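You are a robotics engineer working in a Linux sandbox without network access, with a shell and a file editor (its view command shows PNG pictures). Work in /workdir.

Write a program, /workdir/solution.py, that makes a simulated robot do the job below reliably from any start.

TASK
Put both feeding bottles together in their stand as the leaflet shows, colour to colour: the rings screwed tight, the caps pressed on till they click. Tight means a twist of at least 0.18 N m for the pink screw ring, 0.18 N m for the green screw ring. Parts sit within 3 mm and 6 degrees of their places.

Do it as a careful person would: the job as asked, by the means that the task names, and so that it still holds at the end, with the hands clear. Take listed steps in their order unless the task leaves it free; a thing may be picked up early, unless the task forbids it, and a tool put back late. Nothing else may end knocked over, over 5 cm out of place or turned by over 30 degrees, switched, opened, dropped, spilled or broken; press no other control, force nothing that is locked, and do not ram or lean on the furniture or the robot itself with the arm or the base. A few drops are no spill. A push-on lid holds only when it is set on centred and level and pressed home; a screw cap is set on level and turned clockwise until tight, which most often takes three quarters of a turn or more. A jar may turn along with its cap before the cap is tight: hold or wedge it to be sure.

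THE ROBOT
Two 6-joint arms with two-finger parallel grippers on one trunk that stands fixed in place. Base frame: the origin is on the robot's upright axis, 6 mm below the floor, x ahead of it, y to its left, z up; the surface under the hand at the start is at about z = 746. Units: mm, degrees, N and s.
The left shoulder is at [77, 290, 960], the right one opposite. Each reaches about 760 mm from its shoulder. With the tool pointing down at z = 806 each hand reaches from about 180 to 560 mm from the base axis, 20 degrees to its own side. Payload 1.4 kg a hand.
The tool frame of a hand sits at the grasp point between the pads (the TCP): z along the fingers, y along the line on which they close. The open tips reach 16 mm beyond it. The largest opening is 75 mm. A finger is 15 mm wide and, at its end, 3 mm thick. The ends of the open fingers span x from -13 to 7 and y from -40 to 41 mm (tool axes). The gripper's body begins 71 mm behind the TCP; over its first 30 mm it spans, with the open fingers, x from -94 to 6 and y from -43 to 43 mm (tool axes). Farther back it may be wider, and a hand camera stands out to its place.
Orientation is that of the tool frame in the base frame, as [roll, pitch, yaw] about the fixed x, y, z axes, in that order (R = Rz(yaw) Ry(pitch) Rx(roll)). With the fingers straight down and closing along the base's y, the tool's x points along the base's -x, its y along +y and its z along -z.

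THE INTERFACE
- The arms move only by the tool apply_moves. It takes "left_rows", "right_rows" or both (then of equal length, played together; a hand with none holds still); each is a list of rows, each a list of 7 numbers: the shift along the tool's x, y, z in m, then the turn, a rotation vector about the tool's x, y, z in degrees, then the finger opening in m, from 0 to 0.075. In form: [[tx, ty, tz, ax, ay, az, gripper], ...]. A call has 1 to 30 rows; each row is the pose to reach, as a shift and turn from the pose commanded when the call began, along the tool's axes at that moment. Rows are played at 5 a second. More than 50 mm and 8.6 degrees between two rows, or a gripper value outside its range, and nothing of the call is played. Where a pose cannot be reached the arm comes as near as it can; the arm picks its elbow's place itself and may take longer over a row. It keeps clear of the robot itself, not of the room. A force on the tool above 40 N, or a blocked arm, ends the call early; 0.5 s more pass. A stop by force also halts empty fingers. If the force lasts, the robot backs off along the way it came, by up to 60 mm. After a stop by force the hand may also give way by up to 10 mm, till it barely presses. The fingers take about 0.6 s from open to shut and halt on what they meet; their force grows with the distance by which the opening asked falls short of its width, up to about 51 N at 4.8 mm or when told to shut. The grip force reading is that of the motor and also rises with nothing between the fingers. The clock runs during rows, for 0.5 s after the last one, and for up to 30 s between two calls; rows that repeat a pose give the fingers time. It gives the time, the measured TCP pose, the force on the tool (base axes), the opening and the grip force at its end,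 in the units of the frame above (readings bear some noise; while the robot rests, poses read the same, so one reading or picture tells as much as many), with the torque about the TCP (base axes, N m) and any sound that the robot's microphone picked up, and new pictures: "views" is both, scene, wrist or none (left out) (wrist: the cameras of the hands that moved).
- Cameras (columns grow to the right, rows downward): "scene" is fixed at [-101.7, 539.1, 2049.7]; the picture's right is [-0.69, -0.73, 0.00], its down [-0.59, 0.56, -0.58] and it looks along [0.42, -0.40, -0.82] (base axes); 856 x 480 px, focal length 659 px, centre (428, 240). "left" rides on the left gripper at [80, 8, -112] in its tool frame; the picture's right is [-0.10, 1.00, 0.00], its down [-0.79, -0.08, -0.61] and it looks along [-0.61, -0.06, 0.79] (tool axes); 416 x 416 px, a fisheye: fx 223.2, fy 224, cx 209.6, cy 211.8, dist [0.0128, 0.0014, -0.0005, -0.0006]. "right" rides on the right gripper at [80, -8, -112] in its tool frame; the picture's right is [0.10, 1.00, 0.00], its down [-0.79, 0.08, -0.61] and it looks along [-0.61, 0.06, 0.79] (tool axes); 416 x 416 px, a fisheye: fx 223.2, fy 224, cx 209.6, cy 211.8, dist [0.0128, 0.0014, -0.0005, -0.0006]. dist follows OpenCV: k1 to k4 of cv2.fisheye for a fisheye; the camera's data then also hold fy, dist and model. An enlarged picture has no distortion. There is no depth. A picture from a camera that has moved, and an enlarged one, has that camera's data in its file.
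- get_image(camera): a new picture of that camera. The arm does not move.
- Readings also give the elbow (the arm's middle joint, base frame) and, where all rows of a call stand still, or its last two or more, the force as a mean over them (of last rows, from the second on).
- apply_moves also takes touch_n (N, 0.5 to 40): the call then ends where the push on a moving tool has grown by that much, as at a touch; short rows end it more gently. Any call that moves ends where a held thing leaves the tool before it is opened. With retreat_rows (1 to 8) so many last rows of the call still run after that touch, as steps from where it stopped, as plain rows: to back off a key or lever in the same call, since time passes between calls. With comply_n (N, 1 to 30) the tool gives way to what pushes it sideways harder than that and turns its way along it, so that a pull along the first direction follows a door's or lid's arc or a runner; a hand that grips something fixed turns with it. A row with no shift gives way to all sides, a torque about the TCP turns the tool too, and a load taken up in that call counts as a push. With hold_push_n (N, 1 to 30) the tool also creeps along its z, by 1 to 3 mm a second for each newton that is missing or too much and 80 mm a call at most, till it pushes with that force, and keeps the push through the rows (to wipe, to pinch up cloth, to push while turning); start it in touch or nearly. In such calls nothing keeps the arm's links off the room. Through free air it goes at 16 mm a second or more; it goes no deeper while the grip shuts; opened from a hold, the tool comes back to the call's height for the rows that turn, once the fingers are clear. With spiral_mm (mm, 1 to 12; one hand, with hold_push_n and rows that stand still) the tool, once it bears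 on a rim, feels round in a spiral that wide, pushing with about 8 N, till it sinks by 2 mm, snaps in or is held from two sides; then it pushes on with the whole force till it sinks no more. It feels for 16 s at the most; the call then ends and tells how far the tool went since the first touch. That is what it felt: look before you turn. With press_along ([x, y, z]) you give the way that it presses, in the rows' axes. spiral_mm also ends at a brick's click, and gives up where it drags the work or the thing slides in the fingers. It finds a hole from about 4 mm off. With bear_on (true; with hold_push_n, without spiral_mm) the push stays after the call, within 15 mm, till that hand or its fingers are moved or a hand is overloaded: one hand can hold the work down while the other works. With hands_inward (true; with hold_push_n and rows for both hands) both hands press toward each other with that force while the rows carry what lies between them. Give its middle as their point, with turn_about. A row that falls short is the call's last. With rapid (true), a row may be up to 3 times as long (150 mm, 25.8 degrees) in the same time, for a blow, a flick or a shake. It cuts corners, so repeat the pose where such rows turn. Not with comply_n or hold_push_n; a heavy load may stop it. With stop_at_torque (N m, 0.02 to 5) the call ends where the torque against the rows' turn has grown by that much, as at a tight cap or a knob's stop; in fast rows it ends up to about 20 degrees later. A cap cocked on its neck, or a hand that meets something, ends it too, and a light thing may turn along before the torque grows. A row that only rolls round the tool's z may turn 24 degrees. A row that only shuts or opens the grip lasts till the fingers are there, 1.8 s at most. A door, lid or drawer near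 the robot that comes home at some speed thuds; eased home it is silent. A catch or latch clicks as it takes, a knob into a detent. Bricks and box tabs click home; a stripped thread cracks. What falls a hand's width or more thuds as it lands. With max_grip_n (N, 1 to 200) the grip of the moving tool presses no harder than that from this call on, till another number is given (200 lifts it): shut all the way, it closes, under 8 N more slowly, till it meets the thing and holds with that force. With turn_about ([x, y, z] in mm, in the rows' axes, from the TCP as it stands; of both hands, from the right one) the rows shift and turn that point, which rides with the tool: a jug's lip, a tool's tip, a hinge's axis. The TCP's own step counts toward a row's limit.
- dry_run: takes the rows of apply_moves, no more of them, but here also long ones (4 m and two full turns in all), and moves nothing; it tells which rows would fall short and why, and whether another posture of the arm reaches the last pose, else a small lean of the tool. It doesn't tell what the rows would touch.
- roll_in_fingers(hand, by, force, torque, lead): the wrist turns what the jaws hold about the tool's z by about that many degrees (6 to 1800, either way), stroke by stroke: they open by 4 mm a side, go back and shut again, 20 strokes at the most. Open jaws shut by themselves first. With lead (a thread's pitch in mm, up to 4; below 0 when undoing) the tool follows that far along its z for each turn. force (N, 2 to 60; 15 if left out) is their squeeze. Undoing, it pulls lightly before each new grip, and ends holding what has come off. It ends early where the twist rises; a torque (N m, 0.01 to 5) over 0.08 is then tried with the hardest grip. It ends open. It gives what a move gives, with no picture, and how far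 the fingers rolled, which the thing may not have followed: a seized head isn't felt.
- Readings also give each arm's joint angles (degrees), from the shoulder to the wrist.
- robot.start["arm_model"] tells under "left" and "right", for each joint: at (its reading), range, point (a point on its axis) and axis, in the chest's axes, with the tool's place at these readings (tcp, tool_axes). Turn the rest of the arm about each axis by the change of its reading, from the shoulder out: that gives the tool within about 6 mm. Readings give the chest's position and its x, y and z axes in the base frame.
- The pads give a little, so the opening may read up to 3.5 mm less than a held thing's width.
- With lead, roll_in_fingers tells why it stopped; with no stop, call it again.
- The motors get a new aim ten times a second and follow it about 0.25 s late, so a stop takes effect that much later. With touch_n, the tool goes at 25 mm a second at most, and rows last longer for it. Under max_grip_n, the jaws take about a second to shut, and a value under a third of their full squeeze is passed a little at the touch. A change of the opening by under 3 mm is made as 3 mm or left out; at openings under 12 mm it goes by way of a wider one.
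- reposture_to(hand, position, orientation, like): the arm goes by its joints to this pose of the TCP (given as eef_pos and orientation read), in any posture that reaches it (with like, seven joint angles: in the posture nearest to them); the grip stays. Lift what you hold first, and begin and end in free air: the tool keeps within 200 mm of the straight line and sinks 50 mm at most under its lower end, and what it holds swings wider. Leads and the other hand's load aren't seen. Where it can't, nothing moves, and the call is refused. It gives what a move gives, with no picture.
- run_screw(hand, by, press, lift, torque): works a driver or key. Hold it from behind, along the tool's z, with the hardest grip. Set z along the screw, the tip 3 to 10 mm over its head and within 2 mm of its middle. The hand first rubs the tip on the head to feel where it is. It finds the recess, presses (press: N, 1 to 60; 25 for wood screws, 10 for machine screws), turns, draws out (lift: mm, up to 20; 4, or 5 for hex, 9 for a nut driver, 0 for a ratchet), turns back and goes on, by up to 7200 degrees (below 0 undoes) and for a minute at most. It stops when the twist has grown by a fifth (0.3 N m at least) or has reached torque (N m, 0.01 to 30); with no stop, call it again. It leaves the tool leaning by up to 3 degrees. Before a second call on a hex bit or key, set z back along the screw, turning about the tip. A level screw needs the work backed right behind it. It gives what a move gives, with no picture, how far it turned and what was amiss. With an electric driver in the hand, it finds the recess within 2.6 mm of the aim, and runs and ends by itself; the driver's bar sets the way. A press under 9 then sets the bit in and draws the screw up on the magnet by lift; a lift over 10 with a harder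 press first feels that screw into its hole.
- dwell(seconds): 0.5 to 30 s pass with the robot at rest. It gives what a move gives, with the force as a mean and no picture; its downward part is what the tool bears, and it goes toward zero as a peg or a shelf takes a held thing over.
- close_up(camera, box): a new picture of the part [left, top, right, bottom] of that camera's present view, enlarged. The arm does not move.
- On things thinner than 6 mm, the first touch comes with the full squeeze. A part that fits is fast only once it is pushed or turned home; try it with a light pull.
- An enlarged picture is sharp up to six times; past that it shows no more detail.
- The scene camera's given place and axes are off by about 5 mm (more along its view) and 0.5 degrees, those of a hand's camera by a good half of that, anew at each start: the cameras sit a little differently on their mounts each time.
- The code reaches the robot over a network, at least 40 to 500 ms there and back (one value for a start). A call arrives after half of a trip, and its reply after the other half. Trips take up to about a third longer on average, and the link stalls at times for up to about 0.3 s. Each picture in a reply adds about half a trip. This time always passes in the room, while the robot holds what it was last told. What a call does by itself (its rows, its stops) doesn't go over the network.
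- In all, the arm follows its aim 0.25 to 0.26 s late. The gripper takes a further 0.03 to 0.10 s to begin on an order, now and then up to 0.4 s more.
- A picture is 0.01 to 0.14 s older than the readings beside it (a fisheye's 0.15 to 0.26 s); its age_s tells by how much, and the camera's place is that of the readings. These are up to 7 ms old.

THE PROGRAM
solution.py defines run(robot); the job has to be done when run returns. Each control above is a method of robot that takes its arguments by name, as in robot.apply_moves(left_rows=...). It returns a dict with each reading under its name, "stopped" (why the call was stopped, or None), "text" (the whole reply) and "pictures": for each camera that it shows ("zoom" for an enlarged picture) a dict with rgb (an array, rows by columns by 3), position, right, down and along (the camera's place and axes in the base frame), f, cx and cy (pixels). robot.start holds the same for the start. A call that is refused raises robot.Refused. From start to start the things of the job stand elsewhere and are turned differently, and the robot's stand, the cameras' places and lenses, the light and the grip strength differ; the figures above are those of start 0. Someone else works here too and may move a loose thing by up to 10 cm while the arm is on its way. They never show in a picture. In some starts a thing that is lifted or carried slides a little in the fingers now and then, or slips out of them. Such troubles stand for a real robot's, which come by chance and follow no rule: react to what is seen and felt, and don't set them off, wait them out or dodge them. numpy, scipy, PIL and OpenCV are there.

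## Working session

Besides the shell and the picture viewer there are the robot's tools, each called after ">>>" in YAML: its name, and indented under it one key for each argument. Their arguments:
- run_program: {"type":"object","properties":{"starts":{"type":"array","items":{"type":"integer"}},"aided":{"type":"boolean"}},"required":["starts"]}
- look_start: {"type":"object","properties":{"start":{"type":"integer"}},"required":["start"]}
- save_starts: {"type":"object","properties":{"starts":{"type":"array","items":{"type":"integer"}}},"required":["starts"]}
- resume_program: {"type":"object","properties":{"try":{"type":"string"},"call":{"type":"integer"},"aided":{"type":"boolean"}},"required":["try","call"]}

Start 0 reads:
time_s: 0.0
left_eef_pos: [310.1, 118.4, 973.5]
left_orientation: [-178.7, 0.4, 179.1]
left_wrist_force: [-0.6, -0.5, 0.0]
left_torque: [-0.04, 0.02, -0.01]
left_grip_width: 75.0
left_gripper_force: 0.1
left_joint angles: [31.4, 15.3, 0.0, 88.6, 75.1, 89.1, 30.5]
left_elbow: [136.0, 253.0, 1215.0]
right_eef_pos: [259.0, -462.0, 969.4]
right_orientation: [-179.9, -1.8, 179.1]
right_wrist_force: [0.5, -1.3, 0.0]
right_torque: [-0.01, -0.01, -0.02]
right_grip_width: 75.0
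right_gripper_force: 0.2
right_joint angles: [-33.3, 5.8, 0.0, 101.3, 74.5, 91.0, -32.3]
right_elbow: [98.8, -325.0, 1222.9]
chest position: [-0.1, -0.1, 960.0]
chest axes: [[1.0, 0.0004, 0.0], [-0.0004, 1.0, 0.0], [0.0, 0.0, 1.0]]
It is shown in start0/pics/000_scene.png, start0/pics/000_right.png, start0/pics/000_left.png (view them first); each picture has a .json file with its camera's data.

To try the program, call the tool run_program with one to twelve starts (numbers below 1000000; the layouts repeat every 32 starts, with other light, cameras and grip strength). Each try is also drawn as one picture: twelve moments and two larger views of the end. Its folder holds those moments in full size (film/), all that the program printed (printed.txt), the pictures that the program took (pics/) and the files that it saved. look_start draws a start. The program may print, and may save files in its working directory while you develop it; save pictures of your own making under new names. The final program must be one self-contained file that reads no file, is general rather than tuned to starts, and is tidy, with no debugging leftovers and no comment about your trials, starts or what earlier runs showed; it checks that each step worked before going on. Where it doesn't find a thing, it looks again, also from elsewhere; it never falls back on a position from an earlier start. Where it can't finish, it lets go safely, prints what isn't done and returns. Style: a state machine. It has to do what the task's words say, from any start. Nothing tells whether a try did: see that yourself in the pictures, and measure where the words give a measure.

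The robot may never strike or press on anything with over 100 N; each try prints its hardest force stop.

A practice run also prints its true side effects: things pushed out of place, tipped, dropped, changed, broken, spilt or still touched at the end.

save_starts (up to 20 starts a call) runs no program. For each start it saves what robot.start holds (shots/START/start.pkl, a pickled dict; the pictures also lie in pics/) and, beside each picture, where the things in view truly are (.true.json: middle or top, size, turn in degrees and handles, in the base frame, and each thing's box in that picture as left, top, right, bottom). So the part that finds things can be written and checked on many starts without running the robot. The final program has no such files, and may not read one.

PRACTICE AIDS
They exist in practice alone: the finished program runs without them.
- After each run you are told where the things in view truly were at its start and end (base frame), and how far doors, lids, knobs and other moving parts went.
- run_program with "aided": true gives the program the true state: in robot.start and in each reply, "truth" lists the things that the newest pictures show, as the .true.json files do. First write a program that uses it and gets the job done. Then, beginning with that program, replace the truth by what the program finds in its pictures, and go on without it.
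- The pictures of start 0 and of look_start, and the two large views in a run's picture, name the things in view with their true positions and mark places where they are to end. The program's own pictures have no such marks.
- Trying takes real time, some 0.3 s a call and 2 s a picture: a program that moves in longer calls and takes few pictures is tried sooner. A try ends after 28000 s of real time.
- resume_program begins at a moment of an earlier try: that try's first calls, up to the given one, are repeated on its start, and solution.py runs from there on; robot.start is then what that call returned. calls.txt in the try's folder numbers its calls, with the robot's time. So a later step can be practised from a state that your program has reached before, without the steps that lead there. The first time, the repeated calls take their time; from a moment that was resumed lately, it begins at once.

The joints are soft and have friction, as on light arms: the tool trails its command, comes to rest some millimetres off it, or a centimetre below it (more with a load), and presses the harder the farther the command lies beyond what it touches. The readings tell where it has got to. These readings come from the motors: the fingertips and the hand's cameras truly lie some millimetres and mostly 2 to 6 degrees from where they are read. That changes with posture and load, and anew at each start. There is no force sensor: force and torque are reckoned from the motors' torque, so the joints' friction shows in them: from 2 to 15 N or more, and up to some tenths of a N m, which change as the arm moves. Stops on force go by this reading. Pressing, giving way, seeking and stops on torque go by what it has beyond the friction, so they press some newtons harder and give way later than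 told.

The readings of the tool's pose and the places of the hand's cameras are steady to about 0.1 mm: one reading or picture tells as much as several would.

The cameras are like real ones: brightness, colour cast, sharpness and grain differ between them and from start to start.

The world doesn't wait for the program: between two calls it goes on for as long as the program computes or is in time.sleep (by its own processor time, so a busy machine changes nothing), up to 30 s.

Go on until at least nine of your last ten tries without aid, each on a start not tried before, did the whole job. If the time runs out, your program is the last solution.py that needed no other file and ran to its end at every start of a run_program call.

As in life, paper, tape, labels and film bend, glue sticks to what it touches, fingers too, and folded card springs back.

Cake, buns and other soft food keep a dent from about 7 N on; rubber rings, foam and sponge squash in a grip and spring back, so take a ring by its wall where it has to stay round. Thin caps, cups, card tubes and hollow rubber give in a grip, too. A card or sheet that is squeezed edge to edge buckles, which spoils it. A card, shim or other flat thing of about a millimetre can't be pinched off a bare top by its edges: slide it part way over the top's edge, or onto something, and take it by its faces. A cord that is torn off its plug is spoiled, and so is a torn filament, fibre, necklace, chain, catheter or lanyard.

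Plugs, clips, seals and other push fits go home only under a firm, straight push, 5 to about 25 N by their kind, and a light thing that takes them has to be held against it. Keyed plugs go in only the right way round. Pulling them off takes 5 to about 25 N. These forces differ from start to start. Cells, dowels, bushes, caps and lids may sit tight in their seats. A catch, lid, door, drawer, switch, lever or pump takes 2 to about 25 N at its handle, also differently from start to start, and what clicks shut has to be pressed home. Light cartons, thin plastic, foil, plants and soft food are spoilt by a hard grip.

```bash
cd /workdir; ls -laR . | head -50; for f in start0/pics/*.json; do echo $f; cat $f; echo; done; nproc; python3 -V
```

```text
.:
total 16
drwxr-xr-x  4 agent agent 4096 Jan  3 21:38 .
drwxr-xr-x 22 root  root  4096 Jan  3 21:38 ..
drwxr-xr-x  2 agent agent 4096 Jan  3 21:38 pics
drwxr-xr-x  3 agent agent 4096 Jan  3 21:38 start0

./pics:
total 8
drwxr-xr-x 2 agent agent 4096 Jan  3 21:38 .
drwxr-xr-x 4 agent agent 4096 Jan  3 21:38 ..

./start0:
total 12
drwxr-xr-x 3 agent agent 4096 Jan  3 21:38 .
drwxr-xr-x 4 agent agent 4096 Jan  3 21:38 ..
drwxr-xr-x 2 agent agent 4096 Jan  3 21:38 pics

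./start0/pics:
total 1052
drwxr-xr-x 2 agent agent   4096 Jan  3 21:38 .
drwxr-xr-x 3 agent agent   4096 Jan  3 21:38 ..
-rw-r--r-- 1 agent agent    275 Jan  1  1970 000_left.json
-rw-r--r-- 1 agent agent 221955 Jan  1  1970 000_left.png
-rw-r--r-- 1 agent agent    274 Jan  1  1970 000_right.json
-rw-r--r-- 1 agent agent 221165 Jan  1  1970 000_right.png
-rw-r--r-- 1 agent agent    197 Jan  1  1970 000_scene.json
-rw-r--r-- 1 agent agent 606431 Jan  1  1970 000_scene.png
start0/pics/000_left.json
{"position": [228.9, 130.0, 1084.3], "right": [0.1146, 0.9931, -0.0217], "down": [0.7813, -0.0766, 0.6194], "along": [0.6136, -0.0878, -0.7848], "f": 223.2, "cx": 209.6, "cy": 211.8, "fy": 224.0, "dist": [0.0128, 0.0014, -0.0005, -0.0006], "model": "fisheye", "age_s": 0.224}
start0/pics/000_right.json
{"position": [181.6, -468.6, 1083.7], "right": [-0.0809, 0.9968, 0.0015], "down": [0.8071, 0.0646, 0.5868], "along": [0.5847, 0.0487, -0.8097], "f": 223.2, "cx": 209.6, "cy": 211.8, "fy": 224.0, "dist": [0.0128, 0.0014, -0.0005, -0.0006], "model": "fisheye", "age_s": 0.224}
start0/pics/000_scene.json
{"position": [-101.7, 539.1, 2049.7], "right": [-0.6857, -0.7279, 0.0], "down": [-0.594, 0.5596, -0.5779], "along": [0.4207, -0.3963, -0.8161], "f": 659.4, "cx": 428.0, "cy": 240.0, "age_s": 0.127}
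2
Python 3.13.15
```

View /workdir/start0/pics/000_scene.png

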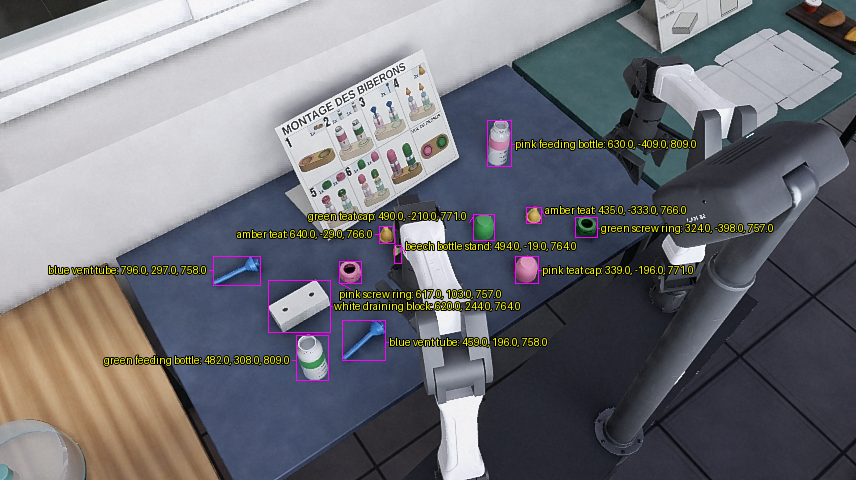

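View /workdir/start0/pics/000_right.png

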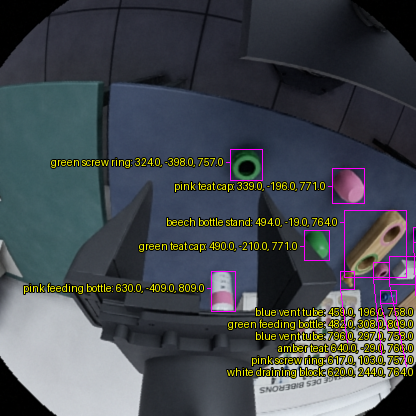

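View /workdir/start0/pics/000_left.png

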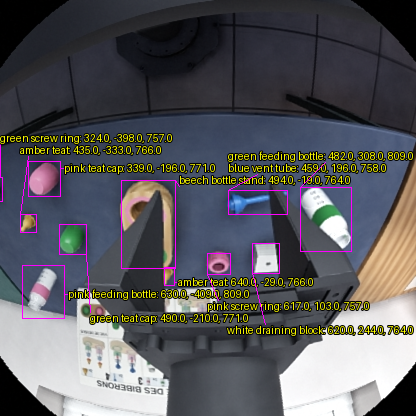

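>>> save_starts:
  starts: [0,1,2,3,4,5,6,7,8,9,10,11,12,13,14,15]

```text
shots/0: start.pkl, pics/000_scene.true.json, pics/000_right.true.json, pics/000_left.true.json
shots/1: start.pkl, pics/000_scene.true.json, pics/000_right.true.json, pics/000_left.true.json
shots/2: start.pkl, pics/000_scene.true.json, pics/000_right.true.json, pics/000_left.true.json
shots/3: start.pkl, pics/000_scene.true.json, pics/000_right.true.json, pics/000_left.true.json
shots/4: start.pkl, pics/000_scene.true.json, pics/000_right.true.json, pics/000_left.true.json
shots/5: start.pkl, pics/000_scene.true.json, pics/000_right.true.json, pics/000_left.true.json
shots/6: start.pkl, pics/000_scene.true.json, pics/000_right.true.json, pics/000_left.true.json
shots/7: start.pkl, pics/000_scene.true.json, pics/000_right.true.json, pics/000_left.true.json
shots/8: start.pkl, pics/000_scene.true.json, pics/000_right.true.json, pics/000_left.true.json
shots/9: start.pkl, pics/000_scene.true.json, pics/000_right.true.json, pics/000_left.true.json
shots/10: start.pkl, pics/000_scene.true.json, pics/000_right.true.json, pics/000_left.true.json
shots/11: start.pkl, pics/000_scene.true.json, pics/000_right.true.json, pics/000_left.true.json
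shots/12: start.pkl, pics/000_scene.true.json, pics/000_right.true.json, pics/000_left.true.json
shots/13: start.pkl, pics/000_scene.true.json, pics/000_right.true.json, pics/000_left.true.json
shots/14: start.pkl, pics/000_scene.true.json, pics/000_right.true.json, pics/000_left.true.json
shots/15: start.pkl, pics/000_scene.true.json, pics/000_right.true.json, pics/000_left.true.json
```

```bash
cd /workdir; ls -R shots/0; cat shots/0/pics/*scene.true.json; pip list 2>/dev/null
```

```text
shots/0:
pics
start.pkl

shots/0/pics:
000_left.json
000_left.png
000_left.true.json
000_right.json
000_right.png
000_right.true.json
000_scene.json
000_scene.png
000_scene.true.json
{"time_s": 0.0, "things": [{"name": "beech bottle stand", "centre": [494.0, -19.0, 764.0], "size": [200.0, 92.0, 36.0], "yaw": -14.0, "tilt": 0, "foot_top_z": [746.0, 782.0], "box": [394, 245, 401, 263]}, {"name": "pink feeding bottle", "centre": [630.0, -409.0, 809.0], "size": [52.0, 52.0, 126.0], "yaw": -101.0, "tilt": 0, "foot_top_z": [746.0, 872.0], "box": [487, 120, 511, 166]}, {"name": "blue vent tube", "centre": [459.0, 196.0, 758.0], "size": [36.0, 36.0, 112.0], "yaw": -9.0, "tilt": 82, "foot_top_z": [725.0, 791.0], "box": [342, 320, 385, 360]}, {"name": "amber teat", "centre": [435.0, -333.0, 766.0], "size": [36.0, 36.0, 40.0], "yaw": 52.0, "tilt": 0, "foot_top_z": [746.0, 786.0], "box": [526, 207, 541, 223]}, {"name": "green feeding bottle", "centre": [482.0, 308.0, 809.0], "size": [52.0, 52.0, 126.0], "yaw": -80.0, "tilt": 0, "foot_top_z": [746.0, 872.0], "box": [296, 335, 328, 380]}, {"name": "blue vent tube", "centre": [796.0, 297.0, 758.0], "size": [36.0, 36.0, 112.0], "yaw": -18.0, "tilt": 82, "foot_top_z": [729.0, 786.0], "box": [213, 256, 260, 285]}, {"name": "amber teat", "centre": [640.0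, -29.0, 766.0], "size": [36.0, 36.0, 40.0], "yaw": -127.0, "tilt": 0, "foot_top_z": [746.0, 786.0], "box": [379, 226, 394, 243]}, {"name": "pink screw ring", "centre": [617.0, 103.0, 757.0], "size": [49.0, 49.0, 24.0], "yaw": -167.0, "tilt": 0, "foot_top_z": [746.0, 769.0], "box": [339, 261, 361, 283]}, {"name": "pink teat cap", "centre": [339.0, -196.0, 771.0], "size": [50.0, 50.0, 50.0], "yaw": -123.0, "tilt": 0, "foot_top_z": [746.0, 796.0], "box": [515, 256, 538, 283]}, {"name": "green screw ring", "centre": [324.0, -398.0, 757.0], "size": [49.0, 49.0, 24.0], "yaw": 0.0, "tilt": 0, "foot_top_z": [746.0, 769.0], "box": [575, 217, 597, 237]}, {"name": "green teat cap", "centre": [490.0, -210.0, 771.0], "size": [50.0, 50.0, 50.0], "yaw": 109.0, "tilt": 0, "foot_top_z": [746.0, 796.0], "box": [473, 214, 494, 240]}, {"name": "white draining block", "centre": [620.0, 244.0, 764.0], "size": [120.0, 56.0, 36.0], "yaw": -98.0, "tilt": 0, "foot_top_z": [746.0, 782.0], "box": [268, 280, 330, 332]}]}
```

>>> save_starts:
  starts: [16,17,18,19,20,21,22,23,24,25,26,27,28,29,30,31]

```text
shots/16: start.pkl, pics/000_scene.true.json, pics/000_right.true.json, pics/000_left.true.json
shots/17: start.pkl, pics/000_scene.true.json, pics/000_right.true.json, pics/000_left.true.json
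shots/18: start.pkl, pics/000_scene.true.json, pics/000_right.true.json, pics/000_left.true.json
shots/19: start.pkl, pics/000_scene.true.json, pics/000_right.true.json, pics/000_left.true.json
shots/20: start.pkl, pics/000_scene.true.json, pics/000_right.true.json, pics/000_left.true.json
shots/21: start.pkl, pics/000_scene.true.json, pics/000_right.true.json, pics/000_left.true.json
shots/22: start.pkl, pics/000_scene.true.json, pics/000_right.true.json, pics/000_left.true.json
shots/23: start.pkl, pics/000_scene.true.json, pics/000_right.true.json, pics/000_left.true.json
shots/24: start.pkl, pics/000_scene.true.json, pics/000_right.true.json, pics/000_left.true.json
shots/25: start.pkl, pics/000_scene.true.json, pics/000_right.true.json, pics/000_left.true.json
shots/26: start.pkl, pics/000_scene.true.json, pics/000_right.true.json, pics/000_left.true.json
shots/27: start.pkl, pics/000_scene.true.json, pics/000_right.true.json, pics/000_left.true.json
shots/28: start.pkl, pics/000_scene.true.json, pics/000_right.true.json, pics/000_left.true.json
shots/29: start.pkl, pics/000_scene.true.json, pics/000_right.true.json, pics/000_left.true.json
shots/30: start.pkl, pics/000_scene.true.json, pics/000_right.true.json, pics/000_left.true.json
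shots/31: start.pkl, pics/000_scene.true.json, pics/000_right.true.json, pics/000_left.true.json
```

```bash
cd /workdir; mkdir -p tools view; cat > tools/lay.py <<'E'
import json,pickle,glob
for s in range(32):
    T={}
    for c in ('scene','left','right'):
        for t in json.load(open(f'shots/{s}/pics/000_{c}.true.json'))['things']:
            T[(t['name'],tuple(t['centre']))]=t
    d=pickle.load(open(f'shots/{s}/start.pkl','rb'))
    print('== start',s,d['left_eef_pos'],d['right_eef_pos'],d['pictures']['scene']['position'],d['pictures']['scene']['f'], len(T))
    for k in sorted(T):
        t=T[k]; print('   ',t['name'],t['centre'],t['size'],t['yaw'],t['tilt'],t['foot_top_z'])
E
python3 tools/lay.py > lay.txt; head -120 lay.txt
python3 -c "
from PIL import Image
for g in range(4):
    W=Image.new('RGB',(856*2,480*4))
    for i in range(8):
        W.paste(Image.open(f'shots/{g*8+i}/pics/000_scene.png'),((i%2)*856,(i//2)*480))
    W.save(f'view/sc{g}.png')
"
```

```text
== start 0 [310.1, 118.4, 973.5] [259.0, -462.0, 969.4] [-101.7  539.1 2049.7] 659.4 12
    amber teat [435.0, -333.0, 766.0] [36.0, 36.0, 40.0] 52.0 0 [746.0, 786.0]
    amber teat [640.0, -29.0, 766.0] [36.0, 36.0, 40.0] -127.0 0 [746.0, 786.0]
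    beech bottle stand [494.0, -19.0, 764.0] [200.0, 92.0, 36.0] -14.0 0 [746.0, 782.0]
    blue vent tube [459.0, 196.0, 758.0] [36.0, 36.0, 112.0] -9.0 82 [725.0, 791.0]
    blue vent tube [796.0, 297.0, 758.0] [36.0, 36.0, 112.0] -18.0 82 [729.0, 786.0]
    green feeding bottle [482.0, 308.0, 809.0] [52.0, 52.0, 126.0] -80.0 0 [746.0, 872.0]
    green screw ring [324.0, -398.0, 757.0] [49.0, 49.0, 24.0] 0.0 0 [746.0, 769.0]
    green teat cap [490.0, -210.0, 771.0] [50.0, 50.0, 50.0] 109.0 0 [746.0, 796.0]
    pink feeding bottle [630.0, -409.0, 809.0] [52.0, 52.0, 126.0] -101.0 0 [746.0, 872.0]
    pink screw ring [617.0, 103.0, 757.0] [49.0, 49.0, 24.0] -167.0 0 [746.0, 769.0]
    pink teat cap [339.0, -196.0, 771.0] [50.0, 50.0, 50.0] -123.0 0 [746.0, 796.0]
    white draining block [620.0, 244.0, 764.0] [120.0, 56.0, 36.0] -98.0 0 [746.0, 782.0]
== start 1 [289.0, 166.2, 994.9] [311.9, -112.8, 974.0] [ 216.8 -736.2 1408.8] 479.4 12
    amber teat [297.0, -225.0, 768.0] [36.0, 36.0, 40.0] 158.0 0 [748.0, 788.0]
    amber teat [611.0, 199.0, 768.0] [36.0, 36.0, 40.0] -104.0 0 [748.0, 788.0]
    beech bottle stand [485.0, 131.0, 766.0] [200.0, 92.0, 36.0] -70.0 0 [748.0, 784.0]
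    blue vent tube [289.0, 142.0, 760.0] [36.0, 36.0, 112.0] 13.0 82 [732.0, 789.0]
    blue vent tube [588.0, 275.0, 760.0] [36.0, 36.0, 112.0] 96.0 82 [732.0, 789.0]
    green feeding bottle [333.0, -70.0, 811.0] [52.0, 52.0, 126.0] 133.0 0 [748.0, 874.0]
    green screw ring [315.0, -366.0, 760.0] [49.0, 49.0, 24.0] 110.0 0 [748.0, 772.0]
    green teat cap [510.0, -356.0, 773.0] [50.0, 50.0, 50.0] -33.0 0 [748.0, 798.0]
    pink feeding bottle [469.0, -57.0, 811.0] [52.0, 52.0, 126.0] -161.0 0 [748.0, 874.0]
    pink screw ring [356.0, 311.0, 760.0] [49.0, 49.0, 24.0] 42.0 0 [748.0, 772.0]
    pink teat cap [445.0, -143.0, 773.0] [50.0, 50.0, 50.0] -79.0 0 [748.0, 798.0]
    white draining block [535.0, 349.0, 766.0] [120.0, 56.0, 36.0] -89.0 0 [748.0, 784.0]
== start 2 [251.2, 474.0, 969.6] [269.4, -446.3, 968.2] [ 247.8  789.8 1969.2] 659.4 11
    amber teat [467.0, 217.0, 764.0] [36.0, 36.0, 40.0] -91.0 0 [744.0, 784.0]
    amber teat [563.0, -138.0, 764.0] [36.0, 36.0, 40.0] -97.0 0 [744.0, 784.0]
    beech bottle stand [533.0, 84.0, 762.0] [200.0, 92.0, 36.0] 7.0 0 [744.0, 780.0]
    blue vent tube [464.0, 324.0, 756.0] [36.0, 36.0, 112.0] -56.0 82 [728.0, 785.0]
    blue vent tube [740.0, 268.0, 757.0] [36.0, 36.0, 112.0] -157.0 82 [727.0, 786.0]
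    green feeding bottle [627.0, -66.0, 807.0] [52.0, 52.0, 126.0] 18.0 0 [744.0, 870.0]
    green screw ring [324.0, -386.0, 756.0] [49.0, 49.0, 24.0] 86.0 0 [744.0, 768.0]
    green teat cap [492.0, -274.0, 769.0] [50.0, 50.0, 50.0] 73.0 0 [744.0, 794.0]
    pink feeding bottle [290.0, -87.0, 807.0] [52.0, 52.0, 126.0] -93.0 0 [744.0, 870.0]
    pink screw ring [381.0, -30.0, 756.0] [49.0, 49.0, 24.0] 95.0 0 [744.0, 768.0]
    pink teat cap [478.0, -96.0, 769.0] [50.0, 50.0, 50.0] 175.0 0 [744.0, 794.0]
== start 3 [313.9, 110.3, 973.7] [242.8, -486.3, 1011.8] [-837.3  937.2 2332.6] 659.4 12
    amber teat [416.0, 171.0, 767.0] [36.0, 36.0, 40.0] -179.0 0 [747.0, 787.0]
    amber teat [719.0, -236.0, 767.0] [36.0, 36.0, 40.0] -134.0 0 [747.0, 787.0]
    beech bottle stand [570.0, -186.0, 765.0] [200.0, 92.0, 36.0] -68.0 0 [747.0, 783.0]
    blue vent tube [462.0, 12.0, 759.0] [36.0, 36.0, 112.0] 65.0 82 [728.0, 791.0]
    blue vent tube [627.0, 83.0, 759.0] [36.0, 36.0, 112.0] 75.0 82 [730.0, 789.0]
    green feeding bottle [339.0, 235.0, 810.0] [52.0, 52.0, 126.0] -24.0 0 [747.0, 873.0]
    green screw ring [468.0, -286.0, 759.0] [49.0, 49.0, 24.0] 80.0 0 [747.0, 770.0]
    green teat cap [583.0, -395.0, 772.0] [50.0, 50.0, 50.0] -61.0 0 [747.0, 797.0]
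    pink feeding bottle [382.0, -58.0, 810.0] [52.0, 52.0, 126.0] 1.0 0 [747.0, 873.0]
    pink screw ring [459.0, 249.0, 759.0] [49.0, 49.0, 24.0] -170.0 0 [747.0, 770.0]
    pink teat cap [382.0, -148.0, 772.0] [50.0, 50.0, 50.0] -24.0 0 [747.0, 797.0]
    white draining block [549.0, 285.0, 765.0] [120.0, 56.0, 36.0] -81.0 0 [747.0, 783.0]
== start 4 [327.6, 225.6, 974.6] [274.6, -440.8, 971.7] [ 100.6 -489.1 1715.4] 659.4 12
    amber teat [459.0, 90.0, 770.0] [36.0, 36.0, 40.0] -152.0 0 [750.0, 790.0]
    amber teat [635.0, 291.0, 770.0] [36.0, 36.0, 40.0] 156.0 0 [750.0, 790.0]
    beech bottle stand [553.0, -49.0, 768.0] [200.0, 92.0, 36.0] -93.0 0 [750.0, 786.0]
    blue vent tube [367.0, 361.0, 762.0] [36.0, 36.0, 112.0] -149.0 82 [733.0, 791.0]
    blue vent tube [587.0, 132.0, 762.0] [36.0, 36.0, 112.0] -67.0 82 [733.0, 791.0]
    green feeding bottle [471.0, 192.0, 813.0] [52.0, 52.0, 126.0] 109.0 0 [750.0, 876.0]
    green screw ring [620.0, -217.0, 762.0] [49.0, 49.0, 24.0] 25.0 0 [750.0, 773.0]
    green teat cap [477.0, -273.0, 775.0] [50.0, 50.0, 50.0] 177.0 0 [750.0, 800.0]
    pink feeding bottle [326.0, 3.0, 813.0] [52.0, 52.0, 126.0] -142.0 0 [750.0, 876.0]
    pink screw ring [347.0, 161.0, 762.0] [49.0, 49.0, 24.0] -128.0 0 [750.0, 773.0]
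    pink teat cap [375.0, -164.0, 775.0] [50.0, 50.0, 50.0] 167.0 0 [750.0, 800.0]
    white draining block [543.0, 357.0, 768.0] [120.0, 56.0, 36.0] -92.0 0 [750.0, 786.0]
== start 5 [336.3, 210.7, 971.9] [284.6, -433.1, 1017.8] [-951.6 1299.2 2350.6] 659.4 13
    amber teat [444.0, -305.0, 766.0] [36.0, 36.0, 40.0] -135.0 0 [746.0, 786.0]
    amber teat [506.0, 87.0, 766.0] [36.0, 36.0, 40.0] -15.0 0 [746.0, 786.0]
    beech bottle stand [343.0, 1.0, 764.0] [200.0, 92.0, 36.0] 104.0 0 [746.0, 782.0]
    blue vent tube [240.0, 556.0, 758.0] [36.0, 36.0, 112.0] 80.0 82 [730.0, 787.0]
    blue vent tube [470.0, 298.0, 758.0] [36.0, 36.0, 112.0] 43.0 82 [730.0, 787.0]
    green feeding bottle [457.0, 433.0, 809.0] [52.0, 52.0, 126.0] -176.0 0 [746.0, 872.0]
    green screw ring [563.0, -165.0, 758.0] [49.0, 49.0, 24.0] 66.0 0 [746.0, 770.0]
    green teat cap [424.0, -190.0, 771.0] [50.0, 50.0, 50.0] -78.0 0 [746.0, 796.0]
    leaflet [675.0, 274.0, 879.0] [420.0, 193.0, 265.0] -82.0 0 [746.0, 1012.0]
    pink feeding bottle [531.0, -44.0, 809.0] [52.0, 52.0, 126.0] 34.0 0 [746.0, 872.0]
    pink screw ring [294.0, 293.0, 758.0] [49.0, 49.0, 24.0] 11.0 0 [746.0, 770.0]
    pink teat cap [264.0, -186.0, 771.0] [50.0, 50.0, 50.0] 27.0 0 [746.0, 796.0]
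    white draining block [388.0, 407.0, 764.0] [120.0, 56.0, 36.0] -79.0 0 [746.0, 782.0]
== start 6 [261.8, 459.8, 1013.3] [300.0, -141.7, 1011.4] [ 202.4 -983.6 1666.2] 659.4 12
    amber teat [575.0, 239.0, 759.0] [36.0, 36.0, 40.0] -13.0 0 [739.0, 779.0]
    amber teat [586.0, 36.0, 759.0] [36.0, 36.0, 40.0] -54.0 0 [739.0, 779.0]
    beech bottle stand [457.0, 45.0, 757.0] [200.0, 92.0, 36.0] -84.0 0 [739.0, 775.0]
    blue vent tube [282.0, 118.0, 752.0] [36.0, 36.0, 112.0] 47.0 82 [719.0, 785.0]
    blue vent tube [415.0, 264.0, 752.0] [36.0, 36.0, 112.0] -59.0 82 [723.0, 780.0]
    green feeding bottle [596.0, 152.0, 802.0] [52.0, 52.0, 126.0] 150.0 0 [739.0, 865.0]
    green screw ring [369.0, -72.0, 751.0] [49.0, 49.0, 24.0] -121.0 0 [739.0, 763.0]
    green teat cap [528.0, -223.0, 764.0] [50.0, 50.0, 50.0] 35.0 0 [739.0, 789.0]
    pink feeding bottle [564.0, -69.0, 802.0] [52.0, 52.0, 126.0] 176.0 0 [739.0, 865.0]
    pink screw ring [388.0, 416.0, 751.0] [49.0, 49.0, 24.0] -119.0 0 [739.0, 763.0]
    pink teat cap [537.0, -363.0, 764.0] [50.0, 50.0, 50.0] 11.0 0 [739.0, 789.0]
    white draining block [505.0, 362.0, 757.0] [120.0, 56.0, 36.0] -84.0 0 [739.0, 775.0]
== start 7 [311.5, 115.5, 968.6] [265.3, -462.8, 968.7] [ 354.1 -702.6 1538.4] 558.2 12
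    amber teat [514.0, -185.0, 760.0] [36.0, 36.0, 40.0] 10.0 0 [740.0, 780.0]
    amber teat [575.0, 48.0, 760.0] [36.0, 36.0, 40.0] -119.0 0 [740.0, 780.0]
    beech bottle stand [453.0, 24.0, 758.0] [200.0, 92.0, 36.0] 111.0 0 [740.0, 776.0]
    blue vent tube [359.0, 191.0, 752.0] [36.0, 36.0, 112.0] 47.0 82 [723.0, 781.0]
    blue vent tube [556.0, 202.0, 752.0] [36.0, 36.0, 112.0] 1.0 82 [723.0, 781.0]
    green feeding bottle [378.0, 303.0, 803.0] [52.0, 52.0, 126.0] 113.0 0 [740.0, 866.0]
    green screw ring [632.0, -15.0, 752.0] [49.0, 49.0, 24.0] -61.0 0 [740.0, 763.0]
    green teat cap [597.0, -375.0, 765.0] [50.0, 50.0, 50.0] 131.0 0 [740.0, 790.0]
    pink feeding bottle [439.0, -378.0, 803.0] [52.0, 52.0, 126.0] -124.0 0 [740.0, 866.0]
    pink screw ring [423.0, 421.0, 752.0] [49.0, 49.0, 24.0] 122.0 0 [740.0, 763.0]
    pink teat cap [433.0, -132.0, 765.0] [50.0, 50.0, 50.0] -169.0 0 [740.0, 790.0]
    white draining block [525.0, 328.0, 758.0] [120.0, 56.0, 36.0] -77.0 0 [740.0, 776.0]
== start 8 [311.4, 111.8, 970.0] [309.5, -137.2, 973.1] [ 188.4  715.5 1465.3] 577.6 12
    amber teat [543.0, 408.0, 762.0] [36.0, 36.0, 40.0] -29.0 0 [742.0, 782.0]
    amber teat [664.0, -254.0, 762.0] [36.0, 36.0, 40.0] -121.0 0 [742.0, 782.0]
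    beech bottle stand [430.0, -22.0, 760.0] [200.0, 92.0, 36.0] -22.0 0 [742.0, 778.0]
    blue vent tube [397.0, 289.0, 754.0] [36.0, 36.0, 112.0] 49.0 82 [721.0, 787.0]
    blue vent tube [411.0, 143.0, 754.0] [36.0, 36.0, 112.0] 1.0 82 [725.0, 782.0]
    green feeding bottle [637.0, -68.0, 805.0] [52.0, 52.0, 126.0] -178.0 0 [742.0, 868.0]
    green screw ring [392.0, -428.0, 753.0] [49.0, 49.0, 24.0] -131.0 0 [742.0, 765.0]
    green teat cap [587.0, -420.0, 767.0] [50.0, 50.0, 50.0] 104.0 0 [742.0, 792.0]
    pink feeding bottle [341.0, -149.0, 805.0] [52.0, 52.0, 126.0] -122.0 0 [742.0, 868.0]
    pink screw ring [559.0, 92.0, 753.0] [49.0, 49.0, 24.0] 98.0 0 [742.0, 765.0]
    pink teat cap [604.0, -166.0, 767.0] [50.0, 50.0, 50.0] -7.0 0 [742.0, 792.0]
    white draining block [584.0, 283.0, 760.0] [120.0, 56.0, 36.0] -93.0 0 [742.0, 778.0]
== start 9 [273.3, 443.5, 1002.1] [253.8, -479.6, 1006.8] [ 135.5 1015.9 2251.3] 659.4 11
    amber teat [590.0, 153.0, 763.0] [36.0, 36.0, 40.0] -122.0 0 [743.0, 783.0]
    amber teat [638.0, -285.0, 763.0] [36.0, 36.0, 40.0] -1.0 0 [743.0, 783.0]
```

View /workdir/view/sc0.png

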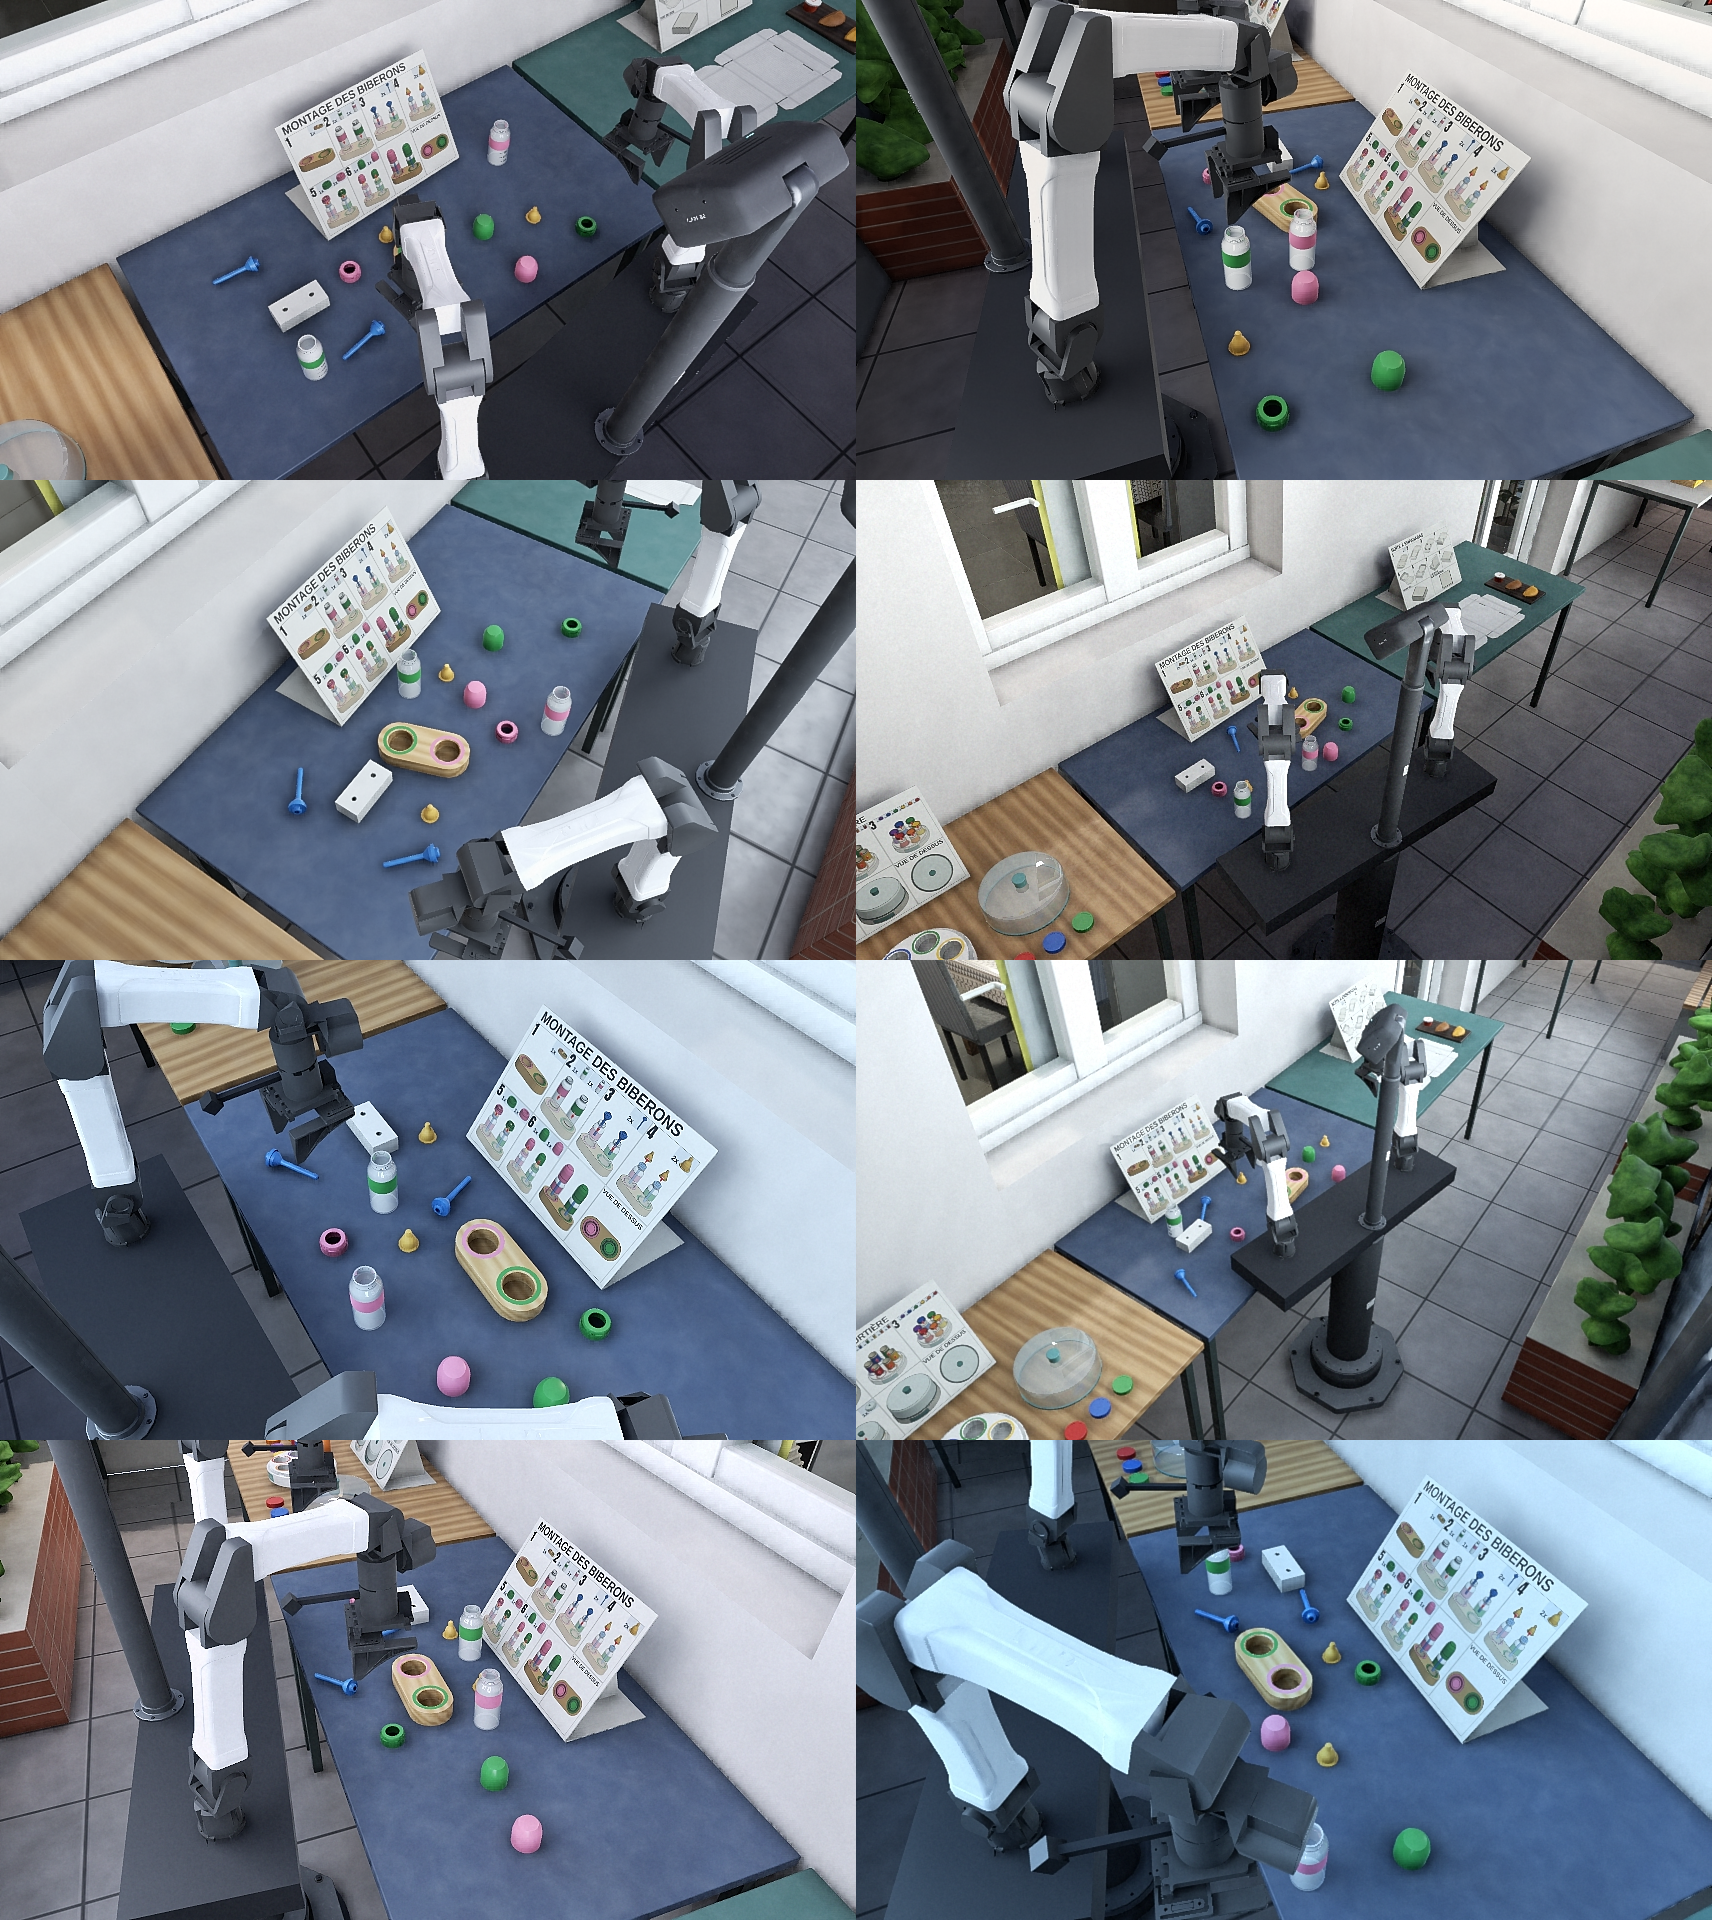

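```bash
cd /workdir; cat > solution.py <<'E'
from PIL import Image
def run(robot):
    boxes={'leaf':[455,35,725,335],'leafa':[490,50,630,190],'leafb':[570,120,720,270],'leafc':[460,120,600,260],'leafd':[520,190,660,330],
     'stand':[445,250,565,370],'tube':[415,200,485,270],'tube2':[255,170,325,240],'bottle':[325,295,405,375],'teat':[385,255,435,305],'ring':[308,255,358,305],'ring2':[570,338,620,388],'cap':[425,388,480,443],'block':[335,130,410,205]}
    for k,b in boxes.items():
        r=robot.close_up(camera='scene',box=b)
        Image.fromarray(r['pictures']['zoom']['rgb']).save(f'z_{k}.png')
        print(k,{a:(v if a!='rgb' else v.shape) for a,v in r['pictures']['zoom'].items()})
    print(r['text'])
E
```

```text
(no output)
```

>>> run_program:
  starts: [4]

```text
start 4: the program ran to its end; ended at 9 s after 14 calls; force stops 0; side effects: none; picture: runs/003_start4/film.png
truly, at the start (base frame, mm): beech bottle stand middle [553.0, -49.0, 768.0], turned -93.0 degrees; pink feeding bottle middle [326.0, 3.0, 813.0], turned -142.0 degrees; blue vent tube middle [367.0, 361.0, 762.0], turned -149.0 degrees; amber teat middle [459.0, 90.0, 770.0], turned -152.0 degrees; green feeding bottle middle [471.0, 192.0, 813.0], turned 109.0 degrees; blue vent tube middle [587.0, 132.0, 762.0], turned -67.0 degrees; amber teat middle [635.0, 291.0, 770.0], turned 156.0 degrees; pink screw ring middle [347.0, 161.0, 762.0], turned -128.0 degrees; pink teat cap middle [375.0, -164.0, 775.0], turned 167.0 degrees; green screw ring middle [620.0, -217.0, 762.0], turned 25.0 degrees; green teat cap middle [477.0, -273.0, 775.0], turned 177.0 degrees; white draining block middle [543.0, 357.0, 768.0], turned -92.0 degrees
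truly, at the end (base frame, mm): beech bottle stand middle [553.0, -49.0, 768.0], turned -93.0 degrees; pink feeding bottle middle [326.0, 3.0, 813.0], turned -142.0 degrees; blue vent tube middle [367.0, 361.0, 762.0], turned -149.0 degrees; amber teat middle [459.0, 90.0, 770.0], turned -152.0 degrees; green feeding bottle middle [471.0, 192.0, 813.0], turned 109.0 degrees; blue vent tube middle [587.0, 132.0, 762.0], turned -67.0 degrees; amber teat middle [635.0, 291.0, 770.0], turned 156.0 degrees; pink screw ring middle [347.0, 161.0, 762.0], turned -128.0 degrees; pink teat cap middle [375.0, -164.0, 775.0], turned 167.0 degrees; green screw ring middle [620.0, -217.0, 762.0], turned 25.0 degrees; green teat cap middle [477.0, -273.0, 775.0], turned 177.0 degrees; white draining block middle [543.0, 357.0, 768.0], turned -92.0 degrees
5]), 'f': 2260.8, 'cx': -127.4, 'cy': 171.4, 'age_s': 0.067, 'rgb': (480, 856, 3)}
stand {'position': array([ 100.6, -489.1, 1715.4]), 'right': array([ 0.8287, -0.5597,  0.    ]), 'down': array([-0.4363, -0.6459, -0.6264]), 'along': array([ 0.3506,  0.5191, -0.7795]), 'f': 2637.6, 'cx': 120.0, 'cy': -40.0, 'age_s': 0.075, 'rgb': (480, 856, 3)}
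tube {'position': array([ 100.6, -489.1, 1715.4]), 'right': array([ 0.8287, -0.5597,  0.    ]), 'down': array([-0.4363, -0.6459, -0.6264]), 'along': array([ 0.3506,  0.5191, -0.7795]), 'f': 4521.6, 'cx': 277.1, 'cy': 274.3, 'age_s': 0.082, 'rgb': (480, 856, 3)}
tube2 {'position': array([ 100.6, -489.1, 1715.4]), 'right': array([ 0.8287, -0.5597,  0.    ]), 'down': array([-0.4363, -0.6459, -0.6264]), 'along': array([ 0.3506,  0.5191, -0.7795]), 'f': 4521.6, 'cx': 1374.3, 'cy': 480.0, 'age_s': 0.11, 'rgb': (480, 856, 3)}
bottle {'position': array([ 100.6, -489.1, 1715.4]), 'right': array([ 0.8287, -0.5597,  0.    ]), 'down': array([-0.4363, -0.6459, -0.6264]), 'along': array([ 0.3506,  0.5191, -0.7795]), 'f': 3956.4, 'cx': 806.0, 'cy': -330.0, 'age_s': 0.07, 'rgb': (480, 856, 3)}
teat {'position': array([ 100.6, -489.1, 1715.4]), 'right': array([ 0.8287, -0.5597,  0.    ]), 'down': array([-0.4363, -0.6459, -0.6264]), 'along': array([ 0.3506,  0.5191, -0.7795]), 'f': 6330.2, 'cx': 600.8, 'cy': -144.0, 'age_s': 0.117, 'rgb': (480, 856, 3)}
ring {'position': array([ 100.6, -489.1, 1715.4]), 'right': array([ 0.8287, -0.5597,  0.    ]), 'down': array([-0.4363, -0.6459, -0.6264]), 'along': array([ 0.3506,  0.5191, -0.7795]), 'f': 6330.2, 'cx': 1340.0, 'cy': -144.0, 'age_s': 0.098, 'rgb': (480, 856, 3)}
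ring2 {'position': array([ 100.6, -489.1, 1715.4]), 'right': array([ 0.8287, -0.5597,  0.    ]), 'down': array([-0.4363, -0.6459, -0.6264]), 'along': array([ 0.3506,  0.5191, -0.7795]), 'f': 6330.2, 'cx': -1175.2, 'cy': -940.8, 'age_s': 0.064, 'rgb': (480, 856, 3)}
cap {'position': array([ 100.6, -489.1, 1715.4]), 'right': array([ 0.8287, -0.5597,  0.    ]), 'down': array([-0.4363, -0.6459, -0.6264]), 'along': array([ 0.3506,  0.5191, -0.7795]), 'f': 5754.7, 'cx': 214.2, 'cy': -1291.6, 'age_s': 0.112, 'rgb': (480, 856, 3)}
block {'position': array([ 100.6, -489.1, 1715.4]), 'right': array([ 0.8287, -0.5597,  0.    ]), 'down': array([-0.4363, -0.6459, -0.6264]), 'along': array([ 0.3506,  0.5191, -0.7795]), 'f': 4220.1, 'cx': 783.2, 'cy': 704.0, 'age_s': 0.112, 'rgb': (480, 856, 3)}
6.40 times; it has an f, cx and cy of its own
```

```bash
cd /workdir; ls -R runs | head -70; cat runs/003_start4/calls.txt; tail -30 runs/003_start4/printed.txt | cut -c1-300 | tail -22
```

```text
runs:
003_start4

runs/003_start4:
calls.txt
film
film.png
pics
printed.txt
solution.py
z_block.png
z_bottle.png
z_cap.png
z_leaf.png
z_leafa.png
z_leafb.png
z_leafc.png
z_leafd.png
z_ring.png
z_ring2.png
z_stand.png
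z_teat.png
z_tube.png
z_tube2.png

runs/003_start4/film:
00_0s.png
01_0s.png
02_0s.png
03_5s.png
04_5s.png
05_5s.png
06_5s.png
07_5s.png
08_5s.png
09_9s.png
10_9s.png
11_9s.png

runs/003_start4/pics:
000_left.json
000_left.png
000_right.json
000_right.png
000_scene.json
000_scene.png
001_zoom.json
001_zoom.png
002_zoom.json
002_zoom.png
003_zoom.json
003_zoom.png
004_zoom.json
004_zoom.png
005_zoom.json
005_zoom.png
006_zoom.json
006_zoom.png
007_zoom.json
007_zoom.png
008_zoom.json
008_zoom.png
009_zoom.json
009_zoom.png
011_zoom.json
011_zoom.png
012_zoom.json
012_zoom.png
013_zoom.json
013_zoom.png
1 0.2 s close_up
2 0.8 s close_up
3 1.4 s close_up
4 2.0 s close_up
5 2.6 s close_up
6 3.2 s close_up
7 3.8 s close_up
8 4.4 s close_up
9 5.0 s close_up
10 5.7 s close_up
11 6.3 s close_up
12 7.1 s close_up
13 7.8 s close_up
14 8.4 s close_up
leaf {'position': array([ 100.6, -489.1, 1715.4]), 'right': array([ 0.8287, -0.5597,  0.    ]), 'down': array([-0.4363, -0.6459, -0.6264]), 'along': array([ 0.3506,  0.5191, -0.7795]), 'f': 1055.0, 'cx': 171.2, 'cy': 328.0, 'age_s': 0.078, 'rgb': (480, 856, 3)}
leafa {'position': array([ 100.6, -489.1, 1715.4]), 'right': array([ 0.8287, -0.5597,  0.    ]), 'down': array([-0.4363, -0.6459, -0.6264]), 'along': array([ 0.3506,  0.5191, -0.7795]), 'f': 2260.8, 'cx': -24.6, 'cy': 651.4, 'age_s': 0.085, 'rgb': (480, 856, 3)}
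leafb {'position': array([ 100.6, -489.1, 1715.4]), 'right': array([ 0.8287, -0.5597,  0.    ]), 'down': array([-0.4363, -0.6459, -0.6264]), 'along': array([ 0.3506,  0.5191, -0.7795]), 'f': 2110.1, 'cx': -266.4, 'cy': 384.0, 'age_s': 0.072, 'rgb': (480, 856, 3)}
leafc {'position': array([ 100.6, -489.1, 1715.4]), 'right': array([ 0.8287, -0.5597,  0.    ]), 'down': array([-0.4363, -0.6459, -0.6264]), 'along': array([ 0.3506,  0.5191, -0.7795]), 'f': 2260.8, 'cx': 78.3, 'cy': 411.4, 'age_s': 0.08, 'rgb': (480, 856, 3)}
leafd {'position': array([ 100.6, -489.1, 1715.4]), 'right': array([ 0.8287, -0.5597,  0.    ]), 'down': array([-0.4363, -0.6459, -0.6264]), 'along': array([ 0.3506,  0.5191, -0.7795]), 'f': 2260.8, 'cx': -127.4, 'cy': 171.4, 'age_s': 0.067, 'rgb': (480, 856, 3)}
stand {'position': array([ 100.6, -489.1, 1715.4]), 'right': array([ 0.8287, -0.5597,  0.    ]), 'down': array([-0.4363, -0.6459, -0.6264]), 'along': array([ 0.3506,  0.5191, -0.7795]), 'f': 2637.6, 'cx': 120.0, 'cy': -40.0, 'age_s': 0.075, 'rgb': (480, 856, 3)}
tube {'position': array([ 100.6, -489.1, 1715.4]), 'right': array([ 0.8287, -0.5597,  0.    ]), 'down': array([-0.4363, -0.6459, -0.6264]), 'along': array([ 0.3506,  0.5191, -0.7795]), 'f': 4521.6, 'cx': 277.1, 'cy': 274.3, 'age_s': 0.082, 'rgb': (480, 856, 3)}
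tube2 {'position': array([ 100.6, -489.1, 1715.4]), 'right': array([ 0.8287, -0.5597,  0.    ]), 'down': array([-0.4363, -0.6459, -0.6264]), 'along': array([ 0.3506,  0.5191, -0.7795]), 'f': 4521.6, 'cx': 1374.3, 'cy': 480.0, 'age_s': 0.11, 'rgb': (480, 856, 3)}
bottle {'position': array([ 100.6, -489.1, 1715.4]), 'right': array([ 0.8287, -0.5597,  0.    ]), 'down': array([-0.4363, -0.6459, -0.6264]), 'along': array([ 0.3506,  0.5191, -0.7795]), 'f': 3956.4, 'cx': 806.0, 'cy': -330.0, 'age_s': 0.07, 'rgb': (480, 856, 3)}
teat {'position': array([ 100.6, -489.1, 1715.4]), 'right': array([ 0.8287, -0.5597,  0.    ]), 'down': array([-0.4363, -0.6459, -0.6264]), 'along': array([ 0.3506,  0.5191, -0.7795]), 'f': 6330.2, 'cx': 600.8, 'cy': -144.0, 'age_s': 0.117, 'rgb': (480, 856, 3)}
ring {'position': array([ 100.6, -489.1, 1715.4]), 'right': array([ 0.8287, -0.5597,  0.    ]), 'down': array([-0.4363, -0.6459, -0.6264]), 'along': array([ 0.3506,  0.5191, -0.7795]), 'f': 6330.2, 'cx': 1340.0, 'cy': -144.0, 'age_s': 0.098, 'rgb': (480, 856, 3)}
ring2 {'position': array([ 100.6, -489.1, 1715.4]), 'right': array([ 0.8287, -0.5597,  0.    ]), 'down': array([-0.4363, -0.6459, -0.6264]), 'along': array([ 0.3506,  0.5191, -0.7795]), 'f': 6330.2, 'cx': -1175.2, 'cy': -940.8, 'age_s': 0.064, 'rgb': (480, 856, 3)}
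cap {'position': array([ 100.6, -489.1, 1715.4]), 'right': array([ 0.8287, -0.5597,  0.    ]), 'down': array([-0.4363, -0.6459, -0.6264]), 'along': array([ 0.3506,  0.5191, -0.7795]), 'f': 5754.7, 'cx': 214.2, 'cy': -1291.6, 'age_s': 0.112, 'rgb': (480, 856, 3)}
block {'position': array([ 100.6, -489.1, 1715.4]), 'right': array([ 0.8287, -0.5597,  0.    ]), 'down': array([-0.4363, -0.6459, -0.6264]), 'along': array([ 0.3506,  0.5191, -0.7795]), 'f': 4220.1, 'cx': 783.2, 'cy': 704.0, 'age_s': 0.112, 'rgb': (480, 856, 3)}
6.40 times; it has an f, cx and cy of its own
```

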